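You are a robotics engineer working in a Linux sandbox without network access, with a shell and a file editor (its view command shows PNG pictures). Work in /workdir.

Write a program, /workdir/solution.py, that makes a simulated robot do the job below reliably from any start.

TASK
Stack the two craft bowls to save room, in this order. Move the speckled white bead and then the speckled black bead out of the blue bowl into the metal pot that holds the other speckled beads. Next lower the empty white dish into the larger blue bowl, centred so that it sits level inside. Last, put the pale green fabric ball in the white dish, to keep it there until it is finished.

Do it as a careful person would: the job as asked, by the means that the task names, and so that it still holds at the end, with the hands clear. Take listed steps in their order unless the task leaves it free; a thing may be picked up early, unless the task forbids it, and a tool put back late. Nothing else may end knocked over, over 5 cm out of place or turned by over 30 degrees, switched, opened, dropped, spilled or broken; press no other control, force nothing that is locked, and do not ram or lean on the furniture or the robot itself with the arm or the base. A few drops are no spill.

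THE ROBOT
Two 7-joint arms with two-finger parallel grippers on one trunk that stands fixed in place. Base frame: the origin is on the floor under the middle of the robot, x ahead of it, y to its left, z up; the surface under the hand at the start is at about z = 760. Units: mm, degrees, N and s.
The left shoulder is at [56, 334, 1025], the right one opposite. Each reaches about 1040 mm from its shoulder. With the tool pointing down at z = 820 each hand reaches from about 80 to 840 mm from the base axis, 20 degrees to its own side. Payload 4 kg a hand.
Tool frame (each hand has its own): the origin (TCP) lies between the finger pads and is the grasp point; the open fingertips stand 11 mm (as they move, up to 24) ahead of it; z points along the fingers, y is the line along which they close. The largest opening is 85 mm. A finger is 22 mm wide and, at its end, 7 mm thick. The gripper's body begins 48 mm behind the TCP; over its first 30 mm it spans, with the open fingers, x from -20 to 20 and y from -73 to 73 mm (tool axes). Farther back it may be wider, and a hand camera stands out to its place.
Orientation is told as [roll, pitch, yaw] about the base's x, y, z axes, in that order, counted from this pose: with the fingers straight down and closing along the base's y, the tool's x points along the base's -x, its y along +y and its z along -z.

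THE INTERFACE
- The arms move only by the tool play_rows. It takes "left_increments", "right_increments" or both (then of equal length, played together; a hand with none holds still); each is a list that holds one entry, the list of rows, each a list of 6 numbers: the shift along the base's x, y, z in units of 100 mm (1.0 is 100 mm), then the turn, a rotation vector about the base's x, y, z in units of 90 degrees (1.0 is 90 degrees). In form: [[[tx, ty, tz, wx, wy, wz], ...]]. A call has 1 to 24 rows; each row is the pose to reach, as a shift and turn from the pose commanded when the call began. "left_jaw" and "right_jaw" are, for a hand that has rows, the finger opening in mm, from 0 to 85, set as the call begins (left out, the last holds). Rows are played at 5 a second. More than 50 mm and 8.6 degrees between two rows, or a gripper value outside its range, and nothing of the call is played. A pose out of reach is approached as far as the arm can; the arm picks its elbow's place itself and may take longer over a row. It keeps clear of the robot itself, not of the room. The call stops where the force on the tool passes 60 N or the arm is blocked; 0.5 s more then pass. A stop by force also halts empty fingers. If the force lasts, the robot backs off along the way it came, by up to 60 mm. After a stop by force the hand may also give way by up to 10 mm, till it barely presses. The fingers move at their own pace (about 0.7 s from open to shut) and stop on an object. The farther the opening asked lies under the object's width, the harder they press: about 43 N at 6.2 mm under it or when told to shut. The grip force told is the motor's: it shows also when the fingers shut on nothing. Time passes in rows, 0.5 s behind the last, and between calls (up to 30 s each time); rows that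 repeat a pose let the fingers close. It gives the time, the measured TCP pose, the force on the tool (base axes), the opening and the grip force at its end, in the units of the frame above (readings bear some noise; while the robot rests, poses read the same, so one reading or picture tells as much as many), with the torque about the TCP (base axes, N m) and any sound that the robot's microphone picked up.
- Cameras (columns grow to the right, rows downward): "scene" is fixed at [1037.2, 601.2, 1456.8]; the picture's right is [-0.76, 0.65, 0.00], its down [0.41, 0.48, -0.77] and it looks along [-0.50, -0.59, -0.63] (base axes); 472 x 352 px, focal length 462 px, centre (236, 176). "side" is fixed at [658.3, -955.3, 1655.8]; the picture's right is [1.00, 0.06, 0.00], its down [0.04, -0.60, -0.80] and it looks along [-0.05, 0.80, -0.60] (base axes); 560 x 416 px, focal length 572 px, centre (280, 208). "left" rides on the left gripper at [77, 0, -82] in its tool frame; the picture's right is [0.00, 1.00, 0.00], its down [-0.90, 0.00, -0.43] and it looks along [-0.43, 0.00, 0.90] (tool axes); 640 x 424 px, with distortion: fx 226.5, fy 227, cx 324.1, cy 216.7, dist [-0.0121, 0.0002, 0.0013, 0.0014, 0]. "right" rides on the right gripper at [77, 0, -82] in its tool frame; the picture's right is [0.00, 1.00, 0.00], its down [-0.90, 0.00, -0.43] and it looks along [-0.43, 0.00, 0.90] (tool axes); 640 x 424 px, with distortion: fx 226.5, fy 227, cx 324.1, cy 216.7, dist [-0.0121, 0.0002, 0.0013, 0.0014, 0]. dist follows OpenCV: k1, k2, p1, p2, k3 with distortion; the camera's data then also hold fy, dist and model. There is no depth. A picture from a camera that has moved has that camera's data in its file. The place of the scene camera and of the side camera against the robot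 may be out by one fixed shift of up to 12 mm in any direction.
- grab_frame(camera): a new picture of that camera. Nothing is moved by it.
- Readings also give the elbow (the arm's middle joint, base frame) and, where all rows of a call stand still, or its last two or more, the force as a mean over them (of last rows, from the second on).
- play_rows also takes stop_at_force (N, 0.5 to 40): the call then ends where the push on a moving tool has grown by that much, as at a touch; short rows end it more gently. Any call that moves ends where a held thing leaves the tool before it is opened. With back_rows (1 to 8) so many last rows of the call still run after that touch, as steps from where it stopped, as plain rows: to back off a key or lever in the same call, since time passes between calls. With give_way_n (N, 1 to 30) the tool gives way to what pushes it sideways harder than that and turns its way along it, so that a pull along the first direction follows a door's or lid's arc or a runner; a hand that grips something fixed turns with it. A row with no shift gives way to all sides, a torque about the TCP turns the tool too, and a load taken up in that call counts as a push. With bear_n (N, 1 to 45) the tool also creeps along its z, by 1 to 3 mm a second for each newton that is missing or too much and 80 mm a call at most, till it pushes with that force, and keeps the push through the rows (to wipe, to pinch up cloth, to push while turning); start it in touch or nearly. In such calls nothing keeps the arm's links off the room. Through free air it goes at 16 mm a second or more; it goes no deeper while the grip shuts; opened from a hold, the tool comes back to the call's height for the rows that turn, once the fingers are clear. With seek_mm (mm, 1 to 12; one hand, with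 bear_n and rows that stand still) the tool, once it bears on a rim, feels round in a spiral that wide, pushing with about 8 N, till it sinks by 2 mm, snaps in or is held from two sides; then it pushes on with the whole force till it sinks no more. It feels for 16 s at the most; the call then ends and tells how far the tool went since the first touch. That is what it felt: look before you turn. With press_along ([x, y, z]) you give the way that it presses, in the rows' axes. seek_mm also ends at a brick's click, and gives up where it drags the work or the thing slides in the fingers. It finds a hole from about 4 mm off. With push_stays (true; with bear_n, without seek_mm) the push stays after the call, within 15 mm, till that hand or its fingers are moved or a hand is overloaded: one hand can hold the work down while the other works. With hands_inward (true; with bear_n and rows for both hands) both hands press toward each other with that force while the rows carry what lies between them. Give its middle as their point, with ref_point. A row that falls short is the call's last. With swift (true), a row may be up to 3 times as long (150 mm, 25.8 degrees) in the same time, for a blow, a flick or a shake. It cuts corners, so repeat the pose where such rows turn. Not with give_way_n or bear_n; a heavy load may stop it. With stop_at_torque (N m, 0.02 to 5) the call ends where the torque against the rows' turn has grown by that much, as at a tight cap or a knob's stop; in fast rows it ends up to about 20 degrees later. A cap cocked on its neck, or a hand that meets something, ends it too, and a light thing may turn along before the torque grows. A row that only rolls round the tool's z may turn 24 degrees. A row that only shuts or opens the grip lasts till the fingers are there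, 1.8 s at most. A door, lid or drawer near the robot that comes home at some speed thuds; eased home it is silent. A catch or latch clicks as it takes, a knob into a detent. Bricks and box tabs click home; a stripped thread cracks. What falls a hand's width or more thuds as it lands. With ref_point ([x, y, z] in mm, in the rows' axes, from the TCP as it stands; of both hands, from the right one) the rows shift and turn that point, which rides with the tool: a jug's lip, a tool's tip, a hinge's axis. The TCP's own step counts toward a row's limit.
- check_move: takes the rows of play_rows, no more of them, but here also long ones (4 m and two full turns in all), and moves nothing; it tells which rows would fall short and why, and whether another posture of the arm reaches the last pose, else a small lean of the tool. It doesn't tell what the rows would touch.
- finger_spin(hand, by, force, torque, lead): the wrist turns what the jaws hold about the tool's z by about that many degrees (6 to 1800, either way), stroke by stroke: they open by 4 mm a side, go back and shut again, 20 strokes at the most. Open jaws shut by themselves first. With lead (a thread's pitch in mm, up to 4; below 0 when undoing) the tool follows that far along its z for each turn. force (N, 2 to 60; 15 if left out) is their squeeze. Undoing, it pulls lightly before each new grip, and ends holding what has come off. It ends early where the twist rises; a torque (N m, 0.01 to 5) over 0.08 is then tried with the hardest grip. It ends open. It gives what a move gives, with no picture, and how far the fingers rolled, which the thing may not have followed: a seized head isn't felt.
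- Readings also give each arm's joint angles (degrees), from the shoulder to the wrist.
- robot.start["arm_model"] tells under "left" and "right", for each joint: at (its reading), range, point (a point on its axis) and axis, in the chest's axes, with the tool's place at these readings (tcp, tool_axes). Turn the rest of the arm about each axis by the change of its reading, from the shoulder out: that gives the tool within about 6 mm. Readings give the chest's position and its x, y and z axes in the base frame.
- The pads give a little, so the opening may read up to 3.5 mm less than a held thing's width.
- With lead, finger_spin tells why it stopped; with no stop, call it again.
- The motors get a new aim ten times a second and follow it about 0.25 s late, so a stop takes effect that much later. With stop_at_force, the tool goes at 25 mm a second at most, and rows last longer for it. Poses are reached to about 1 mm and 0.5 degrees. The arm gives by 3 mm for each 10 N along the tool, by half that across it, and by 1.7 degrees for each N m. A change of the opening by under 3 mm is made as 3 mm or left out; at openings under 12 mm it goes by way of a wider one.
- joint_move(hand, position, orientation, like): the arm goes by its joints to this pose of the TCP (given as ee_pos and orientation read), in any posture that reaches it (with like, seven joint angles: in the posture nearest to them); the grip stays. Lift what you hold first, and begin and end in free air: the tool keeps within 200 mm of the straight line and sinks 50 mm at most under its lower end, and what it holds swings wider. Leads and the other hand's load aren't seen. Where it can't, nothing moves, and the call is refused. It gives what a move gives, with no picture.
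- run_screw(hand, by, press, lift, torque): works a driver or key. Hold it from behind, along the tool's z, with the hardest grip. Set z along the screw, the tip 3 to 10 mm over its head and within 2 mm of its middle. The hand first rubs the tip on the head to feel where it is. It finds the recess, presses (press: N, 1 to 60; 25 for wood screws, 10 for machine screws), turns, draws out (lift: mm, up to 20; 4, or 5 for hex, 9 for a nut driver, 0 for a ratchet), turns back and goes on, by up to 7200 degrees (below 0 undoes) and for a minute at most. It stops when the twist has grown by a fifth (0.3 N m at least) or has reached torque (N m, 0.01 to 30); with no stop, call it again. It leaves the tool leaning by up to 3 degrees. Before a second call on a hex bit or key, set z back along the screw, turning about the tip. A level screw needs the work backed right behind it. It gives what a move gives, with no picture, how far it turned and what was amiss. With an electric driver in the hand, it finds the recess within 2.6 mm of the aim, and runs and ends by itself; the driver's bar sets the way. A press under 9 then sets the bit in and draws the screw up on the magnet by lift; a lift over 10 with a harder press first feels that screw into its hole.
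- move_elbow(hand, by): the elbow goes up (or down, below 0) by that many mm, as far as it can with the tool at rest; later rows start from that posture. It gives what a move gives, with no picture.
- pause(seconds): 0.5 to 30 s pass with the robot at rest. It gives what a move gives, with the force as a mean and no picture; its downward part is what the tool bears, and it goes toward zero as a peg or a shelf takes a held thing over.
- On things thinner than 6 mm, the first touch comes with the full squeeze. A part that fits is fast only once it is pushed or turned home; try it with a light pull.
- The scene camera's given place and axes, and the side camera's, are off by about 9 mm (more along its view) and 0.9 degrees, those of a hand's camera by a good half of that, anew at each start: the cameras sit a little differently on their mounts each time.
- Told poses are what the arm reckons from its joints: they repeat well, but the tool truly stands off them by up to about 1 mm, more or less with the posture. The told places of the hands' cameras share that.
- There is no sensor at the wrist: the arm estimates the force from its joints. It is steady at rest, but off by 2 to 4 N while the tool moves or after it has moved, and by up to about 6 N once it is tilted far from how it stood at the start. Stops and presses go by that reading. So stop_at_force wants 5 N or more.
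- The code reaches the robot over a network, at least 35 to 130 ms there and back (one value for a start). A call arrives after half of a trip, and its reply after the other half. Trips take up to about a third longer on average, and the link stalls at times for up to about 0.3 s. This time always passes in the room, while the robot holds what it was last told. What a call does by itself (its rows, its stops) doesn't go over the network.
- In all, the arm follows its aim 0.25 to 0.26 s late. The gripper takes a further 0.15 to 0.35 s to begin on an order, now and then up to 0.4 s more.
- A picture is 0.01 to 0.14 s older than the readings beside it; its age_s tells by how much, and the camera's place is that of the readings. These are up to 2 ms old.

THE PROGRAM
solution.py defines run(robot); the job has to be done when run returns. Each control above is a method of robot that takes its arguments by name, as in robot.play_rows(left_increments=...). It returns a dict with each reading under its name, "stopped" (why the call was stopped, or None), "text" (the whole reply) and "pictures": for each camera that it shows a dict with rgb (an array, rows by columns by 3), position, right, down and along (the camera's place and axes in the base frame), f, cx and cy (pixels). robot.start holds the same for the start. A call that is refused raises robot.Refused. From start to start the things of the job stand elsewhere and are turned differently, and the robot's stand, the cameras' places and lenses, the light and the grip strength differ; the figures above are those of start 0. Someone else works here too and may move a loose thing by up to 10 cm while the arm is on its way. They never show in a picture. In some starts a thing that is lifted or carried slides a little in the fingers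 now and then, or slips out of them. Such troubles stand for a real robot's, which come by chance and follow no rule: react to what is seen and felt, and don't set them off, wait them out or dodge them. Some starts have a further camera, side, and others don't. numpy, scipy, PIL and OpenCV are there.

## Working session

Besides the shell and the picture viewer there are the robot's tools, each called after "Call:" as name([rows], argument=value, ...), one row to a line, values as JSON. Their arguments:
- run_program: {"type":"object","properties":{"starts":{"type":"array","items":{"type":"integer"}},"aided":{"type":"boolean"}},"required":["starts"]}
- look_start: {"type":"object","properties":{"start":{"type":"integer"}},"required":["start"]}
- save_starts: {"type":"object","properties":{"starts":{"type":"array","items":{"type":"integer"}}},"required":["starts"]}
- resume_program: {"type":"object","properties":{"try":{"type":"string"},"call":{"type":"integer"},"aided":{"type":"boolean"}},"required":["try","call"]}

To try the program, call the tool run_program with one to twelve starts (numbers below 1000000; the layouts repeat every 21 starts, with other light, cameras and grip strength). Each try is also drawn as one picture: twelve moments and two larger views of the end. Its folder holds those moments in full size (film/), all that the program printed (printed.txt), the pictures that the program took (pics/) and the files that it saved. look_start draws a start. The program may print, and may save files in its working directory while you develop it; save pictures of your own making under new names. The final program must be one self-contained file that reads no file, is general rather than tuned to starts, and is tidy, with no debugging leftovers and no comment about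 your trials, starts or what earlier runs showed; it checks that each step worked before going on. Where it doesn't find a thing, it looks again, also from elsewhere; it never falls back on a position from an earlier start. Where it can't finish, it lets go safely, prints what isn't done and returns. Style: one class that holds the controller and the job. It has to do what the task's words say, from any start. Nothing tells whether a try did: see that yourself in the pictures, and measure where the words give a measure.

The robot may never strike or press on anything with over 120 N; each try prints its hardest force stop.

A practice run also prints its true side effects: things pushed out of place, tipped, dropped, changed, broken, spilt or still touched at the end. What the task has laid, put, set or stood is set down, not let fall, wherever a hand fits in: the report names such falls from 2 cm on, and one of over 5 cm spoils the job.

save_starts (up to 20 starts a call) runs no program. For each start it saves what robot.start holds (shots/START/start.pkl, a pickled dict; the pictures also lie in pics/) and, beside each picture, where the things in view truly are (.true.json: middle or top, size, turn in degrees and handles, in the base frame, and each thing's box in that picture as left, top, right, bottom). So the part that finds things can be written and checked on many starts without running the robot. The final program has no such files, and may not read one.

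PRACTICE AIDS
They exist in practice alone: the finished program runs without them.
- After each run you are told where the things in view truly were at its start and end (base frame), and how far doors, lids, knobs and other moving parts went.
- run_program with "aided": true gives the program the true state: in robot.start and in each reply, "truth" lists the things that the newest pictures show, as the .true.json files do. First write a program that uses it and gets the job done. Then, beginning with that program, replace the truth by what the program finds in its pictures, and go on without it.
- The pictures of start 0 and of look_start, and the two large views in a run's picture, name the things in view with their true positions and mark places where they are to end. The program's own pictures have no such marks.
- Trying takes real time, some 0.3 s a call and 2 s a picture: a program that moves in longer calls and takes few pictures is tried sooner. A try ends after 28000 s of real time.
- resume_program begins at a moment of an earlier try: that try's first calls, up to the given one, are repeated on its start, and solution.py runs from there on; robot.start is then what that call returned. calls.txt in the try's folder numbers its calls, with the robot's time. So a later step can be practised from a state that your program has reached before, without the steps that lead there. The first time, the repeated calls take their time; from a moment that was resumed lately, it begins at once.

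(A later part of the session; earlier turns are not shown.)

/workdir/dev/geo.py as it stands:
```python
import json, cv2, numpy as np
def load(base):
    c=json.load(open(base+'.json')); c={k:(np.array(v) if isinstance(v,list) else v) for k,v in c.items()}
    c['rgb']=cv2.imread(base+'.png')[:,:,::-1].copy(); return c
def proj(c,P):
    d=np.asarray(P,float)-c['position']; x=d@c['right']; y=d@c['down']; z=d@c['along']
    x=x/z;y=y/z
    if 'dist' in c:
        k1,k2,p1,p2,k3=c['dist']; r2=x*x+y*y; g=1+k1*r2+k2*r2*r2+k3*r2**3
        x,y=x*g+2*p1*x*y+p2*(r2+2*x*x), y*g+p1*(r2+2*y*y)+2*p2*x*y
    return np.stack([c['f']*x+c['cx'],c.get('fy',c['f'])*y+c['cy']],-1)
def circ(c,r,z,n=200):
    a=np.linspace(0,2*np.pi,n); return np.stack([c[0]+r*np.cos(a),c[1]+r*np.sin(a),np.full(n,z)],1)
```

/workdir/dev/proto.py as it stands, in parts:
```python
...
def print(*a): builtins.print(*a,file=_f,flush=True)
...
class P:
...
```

View /workdir/dev/m1.png

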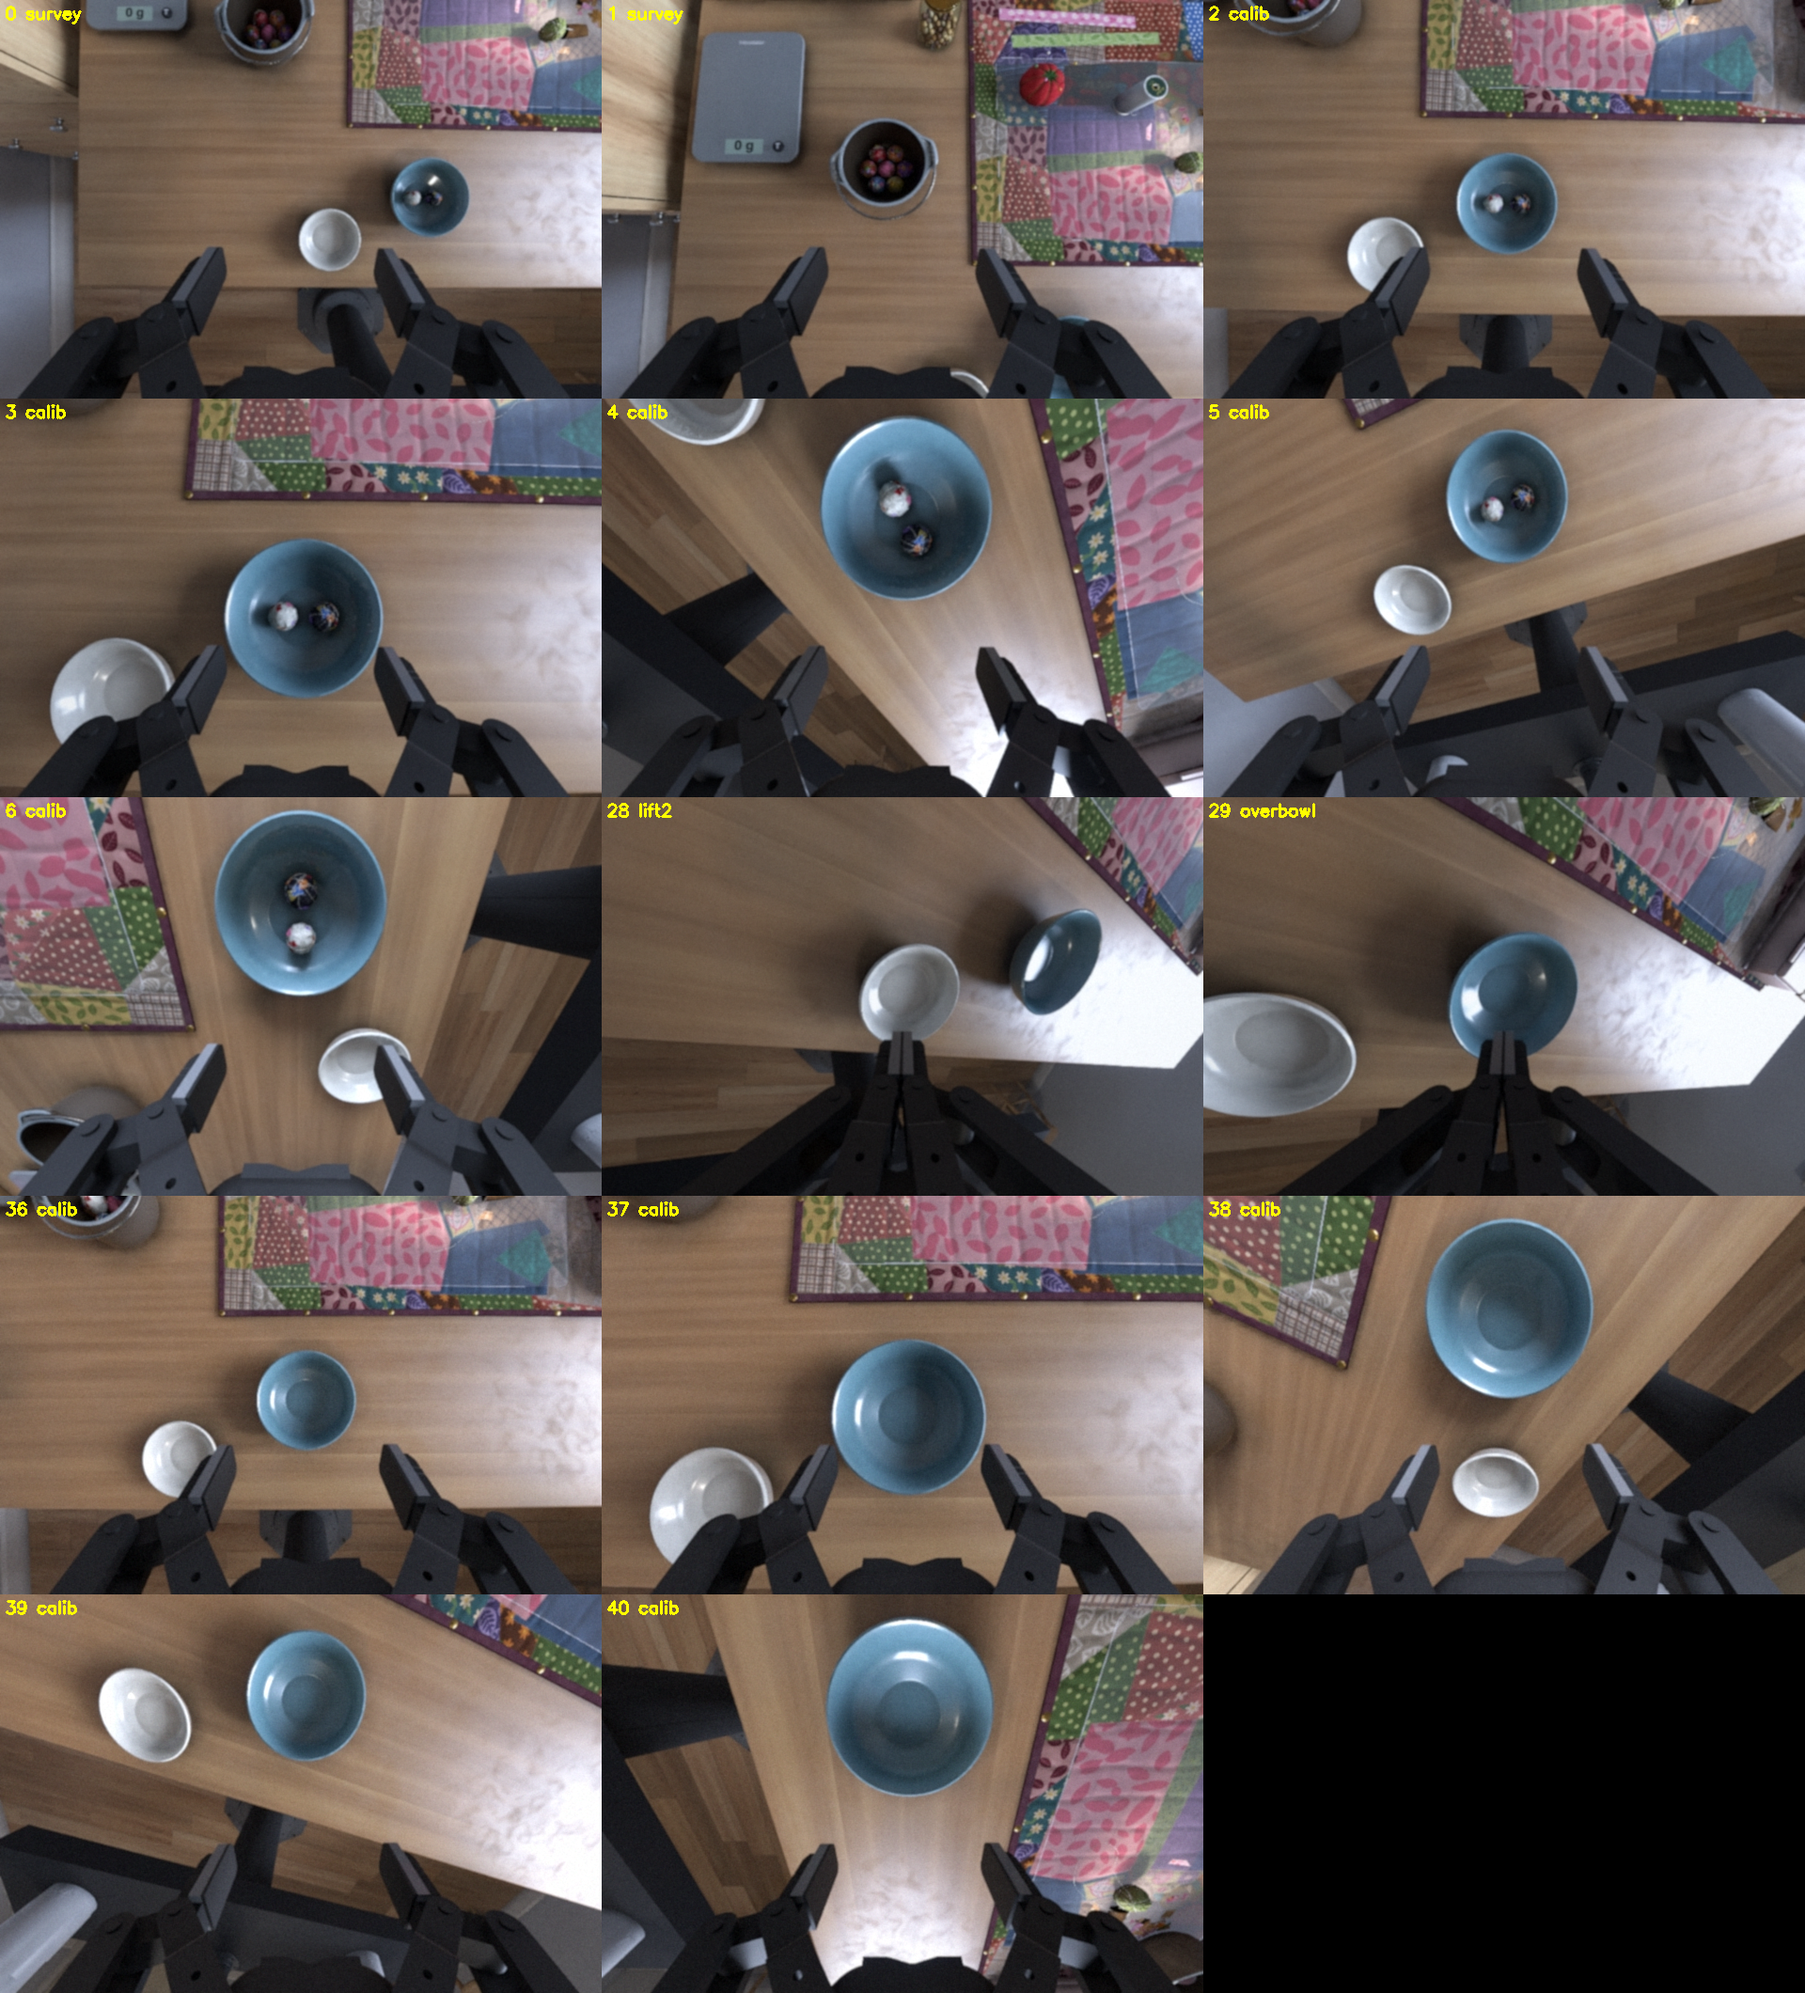

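```bash
cd /workdir; cat > dev/col.py <<'E'
import sys,glob,pickle; sys.path.insert(0,'dev')
from geo import *
np.set_printoptions(precision=2,suppress=True,linewidth=220)
def samp(pic,c,r0,r1):
    g=np.array([(x,y,0) for x in np.linspace(-r1,r1,31) for y in np.linspace(-r1,r1,31) if r0<=np.hypot(x,y)<=r1])
    uv=proj(pic,g+c).round().astype(int); ok=(uv[:,0]>=0)&(uv[:,0]<640)&(uv[:,1]>=0)&(uv[:,1]<424)
    p=pic['rgb'][uv[ok,1],uv[ok,0]].astype(float)+4; l=np.log(p)
    return np.r_[np.median(p[:,1]),np.median(l[:,2]-l[:,0]),np.median(l[:,1]-(l[:,0]+l[:,2])/2)]
f=lambda a:'%3d %5.2f %5.2f|'%tuple(a)
print('run  wholepic  wood  bowl  dish  white  black || R wood, ball, ball near')
for r in sorted(glob.glob('runs/007*')):
    L=pickle.load(open(r+'/log.pkl','rb')); T=lambda e,n:np.array([t['centre'] for t in e['truth'] if t['name']==n][0])
    e=[e for e in L if e['tag']=='calib'][0]; b=T(e,'scrap bowl'); o=r[9:].ljust(8)
    l=np.log(L[0]['pic']['rgb'][:250].reshape(-1,3)+4.); o+=f([np.exp(np.median(l[:,1])),np.median(l[:,2]-l[:,0]),np.median(l[:,1]-(l[:,0]+l[:,2])/2)])
    o+=f(samp(e['pic'],b,80,110))+f(samp(e['pic'],b+[0,0,15],40,55))
    d=[e for e in L if e['tag']=='dish'][0]; o+=f(samp(d['pic'],T(d,'sorting dish')+[0,0,12],0,42))
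    e=[e for e in L if e['tag']=='calib'][1]
    o+=f(samp(e['pic'],b+[0,18,0],0,7))+f(samp(e['pic'],b+[0,-18,0],0,7))+'|'
    e=[e for e in L if e['tag']=='calib'][5]; o+=f(samp(e['pic'],T(e,'scrap bowl'),80,110))
    for t in ('ballfar','preball'):
        e=[e for e in L if e['tag']==t][0]; o+=f(samp(e['pic'],T(e,'fabric ball'),0,9))
    print(o)
print()
a=[]
for s in range(40):
    d=pickle.load(open(f'shots/{s}/start.pkl','rb'))
    for h in('left','right'):
        l=np.log(d['pictures'][h]['rgb'][:250].reshape(-1,3)+4.); a.append([np.exp(np.median(l[:,1])),np.median(l[:,2]-l[:,0]),np.median(l[:,1]-(l[:,0]+l[:,2])/2)])
print(np.percentile(a,[0,5,50,95,100],axis=0).T)
E
python3 dev/col.py
```

```text
run  wholepic  wood  bowl  dish  white  black || R wood, ball, ball near
start10  94 -0.36  0.01|129 -0.38  0.02| 75  0.51  0.09|148  0.04  0.01|200  0.12  0.00| 90  0.38 -0.03||130 -0.38  0.04|176 -0.19  0.17|215 -0.22  0.21|
start12  78 -0.45  0.02| 78 -0.48  0.02| 66  0.40  0.10|142 -0.07  0.02| 74  0.02  0.01| 44  0.21 -0.03|| 79 -0.45  0.02|143 -0.19  0.19|143 -0.19  0.19|
start13  88 -0.46 -0.00|131 -0.58  0.01| 83  0.31  0.08|121 -0.13 -0.01|126 -0.09 -0.00| 30  0.11 -0.08||129 -0.57  0.00|162 -0.22  0.14|173 -0.24  0.17|
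start18 103 -0.47  0.00|128 -0.53  0.01|100  0.34  0.08|144 -0.09  0.00|111 -0.03  0.00| 24  0.15 -0.05||112 -0.41  0.03|171 -0.19  0.23|197 -0.22  0.24|
start3  103 -0.29 -0.01|117 -0.36 -0.00| 78  0.51  0.09|136  0.08 -0.00|178  0.14 -0.01| 84  0.30 -0.06||118 -0.41 -0.00|195 -0.23  0.18|164 -0.25  0.20|
start4   79 -0.31  0.00| 92 -0.38  0.00| 66  0.51  0.09|115  0.07  0.00|114  0.08  0.00| 27  0.34 -0.07||106 -0.44  0.01|133 -0.22  0.17|183 -0.23  0.18|
start6  137 -0.38 -0.01|154 -0.46 -0.01|123  0.36  0.06|218 -0.03 -0.01|200 -0.01 -0.01| 87  0.02 -0.06|| 86 -0.51 -0.02|176 -0.23  0.14|160 -0.24  0.15|
start7   78 -0.39  0.00|101 -0.50  0.01| 58  0.42  0.09|110 -0.05  0.00|164  0.00  0.00| 75  0.24 -0.06||103 -0.44  0.01|125 -0.22  0.20|157 -0.26  0.22|
start8   83 -0.27  0.02|102 -0.36  0.03| 69  0.52  0.11|139  0.07  0.03|127  0.09  0.03| 45  0.38 -0.03|| 82 -0.58  0.00|201 -0.36  0.20|155 -0.39  0.23|
start9   90 -0.45  0.01|105 -0.54  0.02| 55  0.37  0.09|110 -0.09  0.01|166 -0.02  0.00| 52  0.00 -0.05||104 -0.57  0.01|145 -0.33  0.18|138 -0.33  0.21|

[[ 65.    72.9   88.   112.2  148.  ]
 [ -0.57  -0.51  -0.39  -0.29  -0.26]
 [ -0.04  -0.03  -0.01   0.02   0.02]]
```

```bash
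cd /workdir; cat > dev/p1.py <<'E'
import sys,glob,pickle; sys.path.insert(0,'dev')
import numpy as np, cv2
from types import SimpleNamespace as NS
from scipy.spatial.transform import Rotation as Rot
from scipy.optimize import least_squares
from scipy.ndimage import gaussian_filter1d
np.set_printoptions(precision=2,suppress=True,linewidth=220)
def view(p,m=np.zeros(6)):
    A=np.column_stack([p['right'],p['down'],p['along']])
    return NS(rgb=p['rgb'].astype(np.float32),o=p['position']+A@m[:3],A=A@Rot.from_rotvec(m[3:],degrees=True).as_matrix(),K=np.array([[p['f'],0,p['cx']],[0,p['fy'],p['cy']],[0,0,1]]),dist=np.array(p['dist']),pic=p)
def proj(v,P):
    d=(P-v.o)@v.A; x=d[...,0]/d[...,2]; y=d[...,1]/d[...,2]
    k1,k2,p1,p2,k3=v.dist; r2=x*x+y*y; g=1+k1*r2+k2*r2*r2
    x,y=x*g+2*p1*x*y+p2*(r2+2*x*x), y*g+p1*(r2+2*y*y)+2*p2*x*y
    return np.stack([v.K[0,0]*x+v.K[0,2],v.K[1,1]*y+v.K[1,2]],-1)
def samp(v,P): return cv2.remap(v.rgb,proj(v,P).astype(np.float32),None,cv2.INTER_CUBIC)
F={'scrap bowl':lambda c:c[...,2]-c[...,0],'sorting dish':lambda c:c.min(-1),'pot of finished beads':lambda c:-c[...,2]}
def edges(v,c,R,f,span):
    a=np.linspace(0,2*np.pi,120,endpoint=False); u=np.stack([np.cos(a),np.sin(a),0*a],1); r=R+np.arange(-span,span+.01,.2)
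    g=-gaussian_filter1d(f(samp(v,c+u[:,None]*r[None,:,None])),3,axis=1,order=1)
    k=g.argmax(1); P=c+u*r[k][:,None]
    return (P-v.o)@v.A
def resid(v,d,c,R):
    w=d@v.A.T; t=(c[2]-v.o[2])/w[:,2]; P=v.o+w*t[:,None]
    return (np.linalg.norm(P[:,:2]-c[:2],axis=1)-R)*226/(t*d[:,2])
def calib(es,c0,R=61.3,free=True,bias=False):
    m=np.zeros(6); c=c0.copy(); f=F['scrap bowl']
    for span in (16,5,3):
        ds=[edges(view(e['pic'],m),c,R,f,span) for e in es]
        def fun(x):
            return np.concatenate([resid(view2(e['pic'],x[:6]),d,x[6:9],R)-x[9] for e,d in zip(es,ds)]+[x[:3]/6,x[3:6]/.6,[(x[8]-801.5)*(0.05 if free else 30),x[9]*(1 if bias else 100)]])
        s=least_squares(fun,np.r_[m,c,0],loss='cauchy',f_scale=0.7); m=s.x[:6]; c=s.x[6:9]
    return m,c,np.median(abs(s.fun)),s.x[9]
def view2(p,m):
    A=np.column_stack([p['right'],p['down'],p['along']])
    return NS(o=p['position']+A@m[:3],A=A@Rot.from_rotvec(m[3:],degrees=True).as_matrix())
T=lambda e,n:np.array([t['centre'] for t in e['truth'] if t['name']==n][0])
if __name__=='__main__':
  cal={}
  for r in sorted(glob.glob('runs/007*')):
    L=pickle.load(open(r+'/log.pkl','rb'))
    for h in('left','right'):
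        es=[e for e in L if e['tag']=='calib' and e['cam']==h]; b=T(es[0],'scrap bowl'); b[2]=801.5
        m,c,e,_=calib(es,b); m2,c2,e2,_=calib(es,b,free=False)
        print(r[9:],h[0],m,c-b,'%.2f'%e,'|',m2,c2-b,'%.2f'%e2); cal[r,h]=m2
    o=''
    for tag,n,R,z in(('dish','sorting dish',49.5,790),('pot','pot of finished beads',55,820),('afterpot','pot of finished beads',55,820),('predish','sorting dish',49.5,790),('survey','pot of finished beads',55,820)):
        e=[e for e in L if e['tag']==tag][-1]; v=view(e['pic'],cal[r,'left']); c0=T(e,n); c0[2]=z
        d=edges(v,c0,R,F[n],6); s=least_squares(lambda x:resid(v,d,np.r_[x[:2],z],x[2]),np.r_[c0[:2],R],loss='cauchy',f_scale=.7)
        o+=f' {tag}{s.x-np.r_[c0[:2],0]}'
    print('     ',o)
  pickle.dump(cal,open('dev/cal.pkl','wb'))
E
python3 dev/p1.py
```

```text
start10 l [ 4.37 -2.01 10.13  0.21 -0.44 -0.18] [-0.19 -1.48  2.94] 0.27 | [ 4.39 -2.01 10.15  0.21 -0.45 -0.19] [-0.19 -1.48  2.93] 0.27
start10 r [-0.37  3.52  2.88 -0.33 -0.47 -0.06] [0.42 0.06 3.68] 0.21 | [-0.37  3.51  2.9  -0.33 -0.47 -0.06] [0.42 0.06 3.67] 0.21
       dish[-0.3  -1.41 49.86] pot[-0.76 -0.44 57.29] afterpot[-1.13 -0.78 57.32] predish[-1.27 -4.22 50.09] survey[-0.28 -0.91 56.69]
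start12 l [-3.52 -6.57 -5.45 -0.82  0.86  0.24] [ 0.24 -1.39  1.98] 0.14 | [-3.57 -6.55 -5.44 -0.81  0.88  0.24] [ 0.24 -1.39  1.98] 0.15
start12 r [-3.58 -1.48 -0.19 -0.4  -0.74  0.61] [0.24 0.76 1.73] 0.13 | [-3.6  -1.49 -0.17 -0.4  -0.74  0.61] [0.23 0.76 1.67] 0.13
       dish[ 0.21 -0.73 50.32] pot[-0.23 -1.11 56.93] afterpot[ 0.06 -1.11 56.82] predish[ 0.11 -1.35 50.45] survey[ 0.67 -1.29 56.34]
start13 l [-1.42  2.65 -5.82 -0.11  0.05 -0.12] [ 0.51 -0.51  2.68] 0.17 | [-1.42  2.68 -5.82 -0.1   0.06 -0.13] [ 0.51 -0.52  2.67] 0.16
start13 r [ -0.43   3.49 -10.58  -0.3   -0.41   0.11] [-0.88 -1.34  2.22] 0.20 | [ -0.42   3.51 -10.54  -0.29  -0.41   0.11] [-0.88 -1.33  2.18] 0.21
       dish[ 0.39 -0.76 49.69] pot[ 0.84 -0.32 56.74] afterpot[ 0.5  -0.26 56.85] predish[ 0.1  -1.97 49.19] survey[ 4.14  0.18 52.56]
start18 l [-0.52  6.99  9.54 -0.23 -0.33 -0.05] [ 0.84 -0.2   2.93] 0.22 | [-0.5   7.    9.54 -0.23 -0.34 -0.05] [ 0.83 -0.2   2.93] 0.22
start18 r [ 3.36 -1.89  3.77  0.08  0.09 -0.06] [-0.77 -1.03  2.7 ] 0.22 | [ 3.37 -1.88  3.78  0.08  0.08 -0.06] [-0.77 -1.03  2.69] 0.21
       dish[ 0.98 -0.45 49.84] pot[ 0.58  0.31 56.88] afterpot[ 0.63 -0.05 56.94] predish[ 0.2  -1.32 49.32] survey[ 0.83  0.17 56.46]
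start3 l [ 2.58 -2.49 -3.96 -0.14 -0.08 -0.17] [ 0.37 -0.65  2.52] 0.22 | [ 2.58 -2.51 -3.97 -0.14 -0.09 -0.16] [ 0.37 -0.65  2.51] 0.22
start3 r [-1.4  -3.19 -7.74  0.11  0.12  0.24] [ 0.08 -0.75  2.59] 0.23 | [-1.39 -3.17 -7.73  0.11  0.12  0.24] [ 0.09 -0.75  2.6 ] 0.23
       dish[ 0.52 -0.72 50.03] pot[ 0.86 -0.08 56.49] afterpot[ 0.86  0.01 56.54] predish[-0.38 -2.5  50.  ] survey[ 0.71 -0.13 55.97]
start4 l [-1.83 -0.1  -2.62 -0.69 -0.    0.2 ] [1.12 0.64 1.99] 0.22 | [-1.81 -0.1  -2.61 -0.69 -0.01  0.19] [1.12 0.64 1.97] 0.22
start4 r [-4.04  3.81 -1.67 -0.25  0.04 -0.01] [-0.54 -0.95  2.5 ] 0.17 | [-4.18  3.75 -1.73 -0.28  0.08  0.01] [-0.54 -0.97  1.44] 0.13
       dish[ 0.35  0.53 49.59] pot[ 0.68  1.21 56.36] afterpot[ 0.97  0.8  56.34] predish[ 0.55 -0.43 48.88] survey[ 1.6   1.39 56.23]
start6 l [ 6.43  1.27 13.91  0.68  0.22 -0.33] [ 0.63 -0.69  2.  ] 0.22 | [ 6.42  1.24 13.9   0.67  0.22 -0.33] [ 0.63 -0.69  2.  ] 0.22
start6 r [-3.41 -0.95  0.52 -0.2  -0.59  0.07] [0.44 0.29 1.56] 0.12 | [-3.42 -0.95  0.55 -0.2  -0.59  0.07] [0.45 0.29 1.52] 0.12
       dish[ 0.44 -0.37 50.02] pot[ 0.85 -0.59 56.31] afterpot[ 0.6  -0.55 56.57] predish[ 0.34 -0.28 50.24] survey[ 0.88 -1.33 56.28]
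start7 l [ 0.01 -2.55  4.7  -0.32 -0.03  0.21] [ 0.83 -0.1   2.53] 0.23 | [-0.   -2.55  4.68 -0.33 -0.03  0.22] [ 0.82 -0.09  2.56] 0.23
start7 r [ 0.48  1.29  3.55  0.36 -0.1  -0.25] [-0.61 -0.49  2.62] 0.22 | [ 0.41  1.32  3.56  0.38 -0.08 -0.25] [-0.6  -0.48  2.61] 0.26
       dish[ 0.52 -0.39 49.69] pot[ 0.49  0.31 56.9 ] afterpot[ 0.71  0.15 56.83] predish[-0.23 -2.71 49.9 ] survey[ 0.33  0.82 56.61]
start8 l [-2.22  1.26 -6.98  0.1   0.32  0.25] [-0.54 -0.17  1.48] 0.21 | [-2.2   1.32 -6.99  0.12  0.32  0.25] [-0.53 -0.18  1.49] 0.21
start8 r [ 0.03 -3.46 -1.21 -0.32  0.6   0.04] [-0.36 -0.38  1.37] 0.14 | [ 0.02 -3.46 -1.19 -0.32  0.61  0.04] [-0.35 -0.38  1.31] 0.15
       dish[-0.92 -0.89 49.48] pot[ 0.27 -1.1  56.34] afterpot[ 0.64 -1.09 56.3 ] predish[-1.33 -2.51 49.13] survey[ 1.37 -1.61 56.1 ]
start9 l [ 4.68  3.68 10.49 -0.19 -0.22  0.6 ] [0.04 0.43 2.85] 0.22 | [ 4.68  3.66 10.5  -0.19 -0.22  0.61] [0.03 0.44 2.85] 0.22
start9 r [ 0.73  0.7  -5.73 -0.05 -0.69  0.04] [ 1.05 -1.04  1.45] 0.23 | [ 0.74  0.72 -5.69 -0.04 -0.69  0.04] [ 1.05 -1.04  1.43] 0.22
       dish[-0.35  0.07 49.83] pot[-0.61  0.86 57.06] afterpot[-0.59  0.94 56.9 ] predish[ 0.41 -1.38 49.36] survey[-0.89  2.03 57.05]
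```

```bash
cd /workdir; ls; ls dev runs; cat dev/proto.py
```

```text
dev
pics
runs
shots
solution.py
start0
dev:
cal.pkl
cams.py
col.py
exp1.py
geo.py
m.py
m1.png
m2.png
ml.py
mont.py
p1.py
prof.py
proto.py
summ.py

runs:
003_start0
004_start0
005_start1
005_start14
005_start2
005_start5
006_start14
006_start2
007_start10
007_start12
007_start13
007_start18
007_start3
007_start4
007_start6
007_start7
007_start8
007_start9
import numpy as np, pickle, json
from scipy.spatial.transform import Rotation as Rot
np.set_printoptions(precision=1,suppress=True,linewidth=200)
import builtins
_f=open('dbg.txt','w')
def print(*a): builtins.print(*a,file=_f,flush=True)
R0=np.diag([-1.,1,-1])
SH={'left':np.array([56,334,1025.]),'right':np.array([56,-334,1025.])}
def ori(spin,lean=(0,0)):
    # lean: horizontal vector (deg) toward which the fingers point
    return Rot.from_rotvec([lean[1],-lean[0],0],degrees=True).as_matrix()@Rot.from_euler('z',spin,degrees=True).as_matrix()@R0
def tip(w): return 11+np.sqrt(57.15**2-(w/2-5)**2)-43.1
class P:
    def __init__(s,robot):
        s.r=robot; s.last=robot.start; s.truth=robot.start.get('truth'); s.log=[]; s.known={}
        s.cur={h:(np.array(s.last[h+'_ee_pos']),Rot.from_euler('xyz',s.last[h+'_orientation'],degrees=True).as_matrix()@R0) for h in SH}
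    def meas(s,h): return (np.array(s.last[h+'_ee_pos']),Rot.from_euler('xyz',s.last[h+'_orientation'],degrees=True).as_matrix()@R0)
    def move(s,h,p,R=None,jaw=None,step=35,hold=1,tag='',**k):
        while True:
            p0,Rc=s.cur[h]
            if R is None: R=Rc
            d=np.array(p,float)-p0; w=Rot.from_matrix(R@Rc.T).as_rotvec(degrees=True)
            n=int(max(1,np.ceil(np.linalg.norm(d)/step),np.ceil(np.linalg.norm(w)/8)))
            m=min(n,20)
            rows=[list(d*(i+1)/n/100)+list(w*(i+1)/n/90) for i in range(m)]
            if m==n: rows+=[rows[-1]]*hold
            a={h+'_increments':[[[float(x) for x in r] for r in rows]]}
            if jaw is not None: a[h+'_jaw']=jaw
            r=s.last=s.r.play_rows(**a,**k)
            s.cur[h]=(p0+d*m/n,Rot.from_rotvec(w*m/n,degrees=True).as_matrix()@Rc)
            pm,Rm=s.meas(h)
            off=np.linalg.norm(pm-s.cur[h][0]); offr=np.degrees(Rot.from_matrix(Rm@s.cur[h][1].T).magnitude())
            if tag or r['stopped'] or off>3: print(f"{r['clock']:.1f} {tag} {h} {pm} off {off:.1f} {offr:.1f} w{r[h+'_width']} g{r[h+'_grip_force']} F{r[h+'_contact_force']} j{np.round(r[h+'_joint angles']).astype(int)}",(r['stopped'] or '')[:110], [l for l in r['text'].split('\n') if 'sound' in l or 'short' in l])
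            if r['stopped'] and 'as much as was asked' not in r['stopped']: builtins.print(tag,r['stopped'])
            if r['stopped'] or off>3 or offr>2: s.cur[h]=(pm,Rm); return r
            if m==n: return r
    def jaw(s,h,w,tag='jaw'): return s.move(h,s.cur[h][0],jaw=w,hold=3,tag=tag)
    def snap(s,h,tag=''):
        r=s.r.grab_frame(camera=h); s.truth=r['truth']
        pic=r['pictures'][h]
        s.log.append(dict(tag=tag,cam=h,pic=pic,truth=r['truth'],read={k:v for k,v in s.last.items() if k not in('pictures','truth','text')}))
        for t in s.truth:
            if t['name'] in('scrap bowl','sorting dish','pot of finished beads','fabric ball'):
                v=(t['centre'],t['tilt'],t['foot_top_z'])
                if s.known.get(t['name'])!=v: print('    T',tag,t['name'],v)
                o=s.known.get(t['name'])
                if o and tag not in('lift1','lift2','overbowl','overbowl2','overbowl3','inbowl','out','released','liftball','overdish','indish') and np.linalg.norm(np.subtract(o[0],v[0]))>10: builtins.print('MOVED',tag,t['name'],o,v)
                s.known[t['name']]=v
    def at(s,n): return np.array(s.known[n][0])
    def beads(s): return [np.array(t['centre']) for t in s.truth if t['name']=='finished fabric bead']
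    def lean(s,h,p,lim=712,turn=0):
        u=(p-SH[h])[:2]; t=np.arctan2(u[1],u[0])+np.radians(turn); u=np.array([np.cos(t),np.sin(t)])
        for a in range(0,70):
            z=np.r_[u*np.sin(np.radians(a)),-np.cos(np.radians(a))]
            if np.linalg.norm(p-z*(310+15)-SH[h])<lim: break
        return u*a, np.degrees(np.arctan2(u[1],u[0]))
    def spin_up(s,h,p):
        sg=(1 if s.last[h+'_joint angles'][6]>0 else -1)*(1 if h=='left' else -1)
        s.move(h,(s.cur[h][0]+p)/2,ori(sg*90),hold=0); s.move(h,p,ori(180))
    def camto(s,h,c,spin,ln,**k):
        R=ori(spin,ln); s.move(h,np.array(c)-R@[77,0,-82],R,hold=2,**k)
    def calib(s,h):
        sg=1 if h=='left' else -1
        for z,sp,ln,d in ((1060,180,25,0),(965,180,32,-10),(965,240,0,10),(1040,160,0,0),(965,90,0,10)):
            b=s.at('scrap bowl'); sp=180+sg*(sp-180); u=np.array([-np.cos(np.radians(sp)),-np.sin(np.radians(sp))])
            s.camto(h,[b[0]+d*u[0],b[1]+d*u[1],z],sp,u*ln); s.snap(h,'calib')
    def bead(s,which):
        h='left'; B='scrap bowl'
        for it in range(2):
            b=s.at(B); s.move(h,[b[0],b[1]+30,890],ori(90),jaw=44); s.snap(h,'bowl')
            if np.linalg.norm(s.at(B)-b)<5: break
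        for z in (50,):
            bs=sorted([q for q in s.beads() if np.linalg.norm((q-s.at(B))[:2])<55],key=lambda q:-q[1]); print(bs)
            q=bs[0]
            s.move(h,q+[0,0,tip(26)-8+z],ori(90)); s.snap(h,'prebead')
        q=min(s.beads(),key=lambda k:np.linalg.norm(k-q))
        s.move(h,q+[0,0,tip(26)-8],stop_at_force=8,tag='down'); s.snap(h,'atbead')
        s.jaw(h,16); s.snap(h,'gripbead')
        s.move(h,[q[0],q[1],875],step=20,tag='lift'); s.snap(h,'liftbead')
        for it in range(2):
            pot=s.at('pot of finished beads')
            ln,az=s.lean(h,np.r_[pot[:2],860]); R=ori(180+az,ln); off=-R[:,2]*(tip(26)-8)
            s.move(h,np.r_[pot[:2],860]+off,R,step=25,tag='carry'); s.snap(h,'pot')
            if np.linalg.norm(s.at('pot of finished beads')-pot)<5: break
        inp=[q for q in s.beads() if np.linalg.norm((q-pot)[:2])<55 and q[2]<830]; print('pot beads',np.array(inp)-np.r_[pot[:2],0])
        best=None
        for dx in range(-18,19):
            for dy in range(-18,19):
                if np.hypot(dx,dy)>18: continue
                c=pot[:2]+[dx,dy]
                z=max([q[2]+np.sqrt(max(0,26**2-np.sum((q[:2]-c)**2))) for q in inp]+[777])
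                sc=z-0.02*min([np.linalg.norm(q[:2]-c) for q in inp if q[2]>785]+[99])
                if best is None or sc<best[0]: best=(sc,np.r_[c,z])
        print('drop',best)
        s.move(h,np.r_[best[1][:2],845]+off); 
        s.move(h,best[1]+[0,0,2]+off,stop_at_force=6,tag='lower'); s.snap(h,'inpot')
        s.jaw(h,36)
        s.move(h,np.r_[best[1][:2],865]+off,step=20); s.snap(h,'afterpot')
        print('pot beads',np.array([q for q in s.beads() if np.linalg.norm((q-pot)[:2])<55])-np.r_[pot[:2],0])
    def dish(s,slope=22,depth=9):
        h='left'; D='sorting dish'; B='scrap bowl'
        for it in range(2):
            d=s.at(D); s.move(h,[d[0]-50,d[1],900],ori(180),jaw=20); s.snap(h,'dish')
            if np.linalg.norm(s.at(D)-d)<5: break
        def grasp(c,zr,az,back=0):
            u=np.array([np.cos(np.radians(az)),np.sin(np.radians(az))])
            R=ori(az+90,-u*slope)
            rim=np.r_[c[:2]+u*48.2,zr]
            return rim+R[:,2]*(depth-tip(3)-back),R
        pot=s.at('pot of finished beads'); d=s.at(D)
        az=max(range(60,150,10),key=lambda a:min(150,np.linalg.norm(d[:2]+100*np.array([np.cos(np.radians(a)),np.sin(np.radians(a))])-pot[:2]))-0.1*abs(a-110))
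        u=np.array([np.cos(np.radians(az)),np.sin(np.radians(az))]); print('az',az)
        s.move(h,*grasp(s.at(D),791,az,45)); s.snap(h,'predish')
        s.move(h,*grasp(s.at(D),791,az,25))
        s.move(h,*grasp(s.at(D),791,az),stop_at_force=8,tag='down'); s.snap(h,'atdish')
        s.jaw(h,0); s.snap(h,'gripdish')
        s.move(h,s.cur[h][0]+[0,0,12],step=10); s.snap(h,'lift1')
        s.move(h,s.cur[h][0]+[0,0,65],step=15); s.snap(h,'lift2')
        b=s.at(B); s.move(h,s.cur[h][0]+np.r_[(b-s.at(D))[:2],0],step=20); s.snap(h,'overbowl')
        b=s.at(B); s.move(h,s.cur[h][0]+np.r_[(b-s.at(D))[:2],-30],step=20); s.snap(h,'overbowl2')
        b=s.at(B); s.move(h,s.cur[h][0]+np.r_[(b-s.at(D))[:2]-4*u,-20],step=20); s.snap(h,'overbowl3')
        s.move(h,s.cur[h][0]+[0,0,-12],step=3,stop_at_force=6,tag='lower'); s.snap(h,'inbowl')
        s.jaw(h,8); s.snap(h,'released')
        s.move(h,s.cur[h][0]-s.cur[h][1][:,2]*30,step=5); s.snap(h,'out')
        b=s.at(B); s.move(h,[b[0]-50,b[1],880],ori(180)); s.snap(h,'check')
    def ball(s):
        h='right'; A='fabric ball'
        s.move('left',[420,380,1000],ori(180)); s.move(h,s.cur[h][0],jaw=85); s.calib(h)
        s.camto(h,[800,-200,1060],180,(30,0)); s.snap(h,'ballfar'); s.camto(h,[800,-130,1060],180,(30,0)); s.snap(h,'ballfar')
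        for z in (90,45):
            a=s.at(A); ln,az=s.lean(h,a+[0,0,40],turn=30); R=ori(180+az,ln); off=-R[:,2]*(tip(34)-5)
            s.move(h,a+off+[0,0,z]-R[:,2]*z*0.3,R,jaw=52); s.snap(h,'preball')
        a=s.at(A); s.move(h,a+off+[0,0,30])
        s.move(h,a+off,stop_at_force=8,tag='down'); s.snap(h,'atball')
        s.jaw(h,22); s.snap(h,'gripball')
        s.move(h,a+off+[0,0,50],step=15); s.snap(h,'liftball')
        R=ori(180); off=np.array([0,0,tip(34)-5])
        for it in range(2):
            d=s.at('sorting dish'); s.move(h,np.r_[d[:2],840]+off,R,step=25); s.snap(h,'overdish')
        s.move(h,np.r_[d[:2],790]+off,stop_at_force=6,tag='lower'); s.snap(h,'indish')
        s.jaw(h,46)
        s.move(h,np.r_[d[:2]-[60,0],880]+off) if False else s.move(h,np.r_[d[:2],860]+off); s.snap(h,'done')
        s.move(h,[450,-250,1000]); s.snap('scene','end')
    def run(s):
        try:
            for h,y in (('right',-330),('left',330)):
                s.last=s.r.joint_move(hand=h,position=[400,y,1080],orientation=[0,0,180],like=[0,10,0,85,0,85,0]); s.cur[h]=s.meas(h)
            s.camto('left',[560,200,1130],180,(25,0),jaw=85); s.snap('left','survey')
            s.camto('left',[760,230,1100],180,(30,0)); s.snap('left','survey')
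            s.calib('left')
            s.bead(0); s.bead(1); s.dish(); s.ball()
        finally:
            pickle.dump(s.log,open('log.pkl','wb'))
def run(robot): P(robot).run()
```

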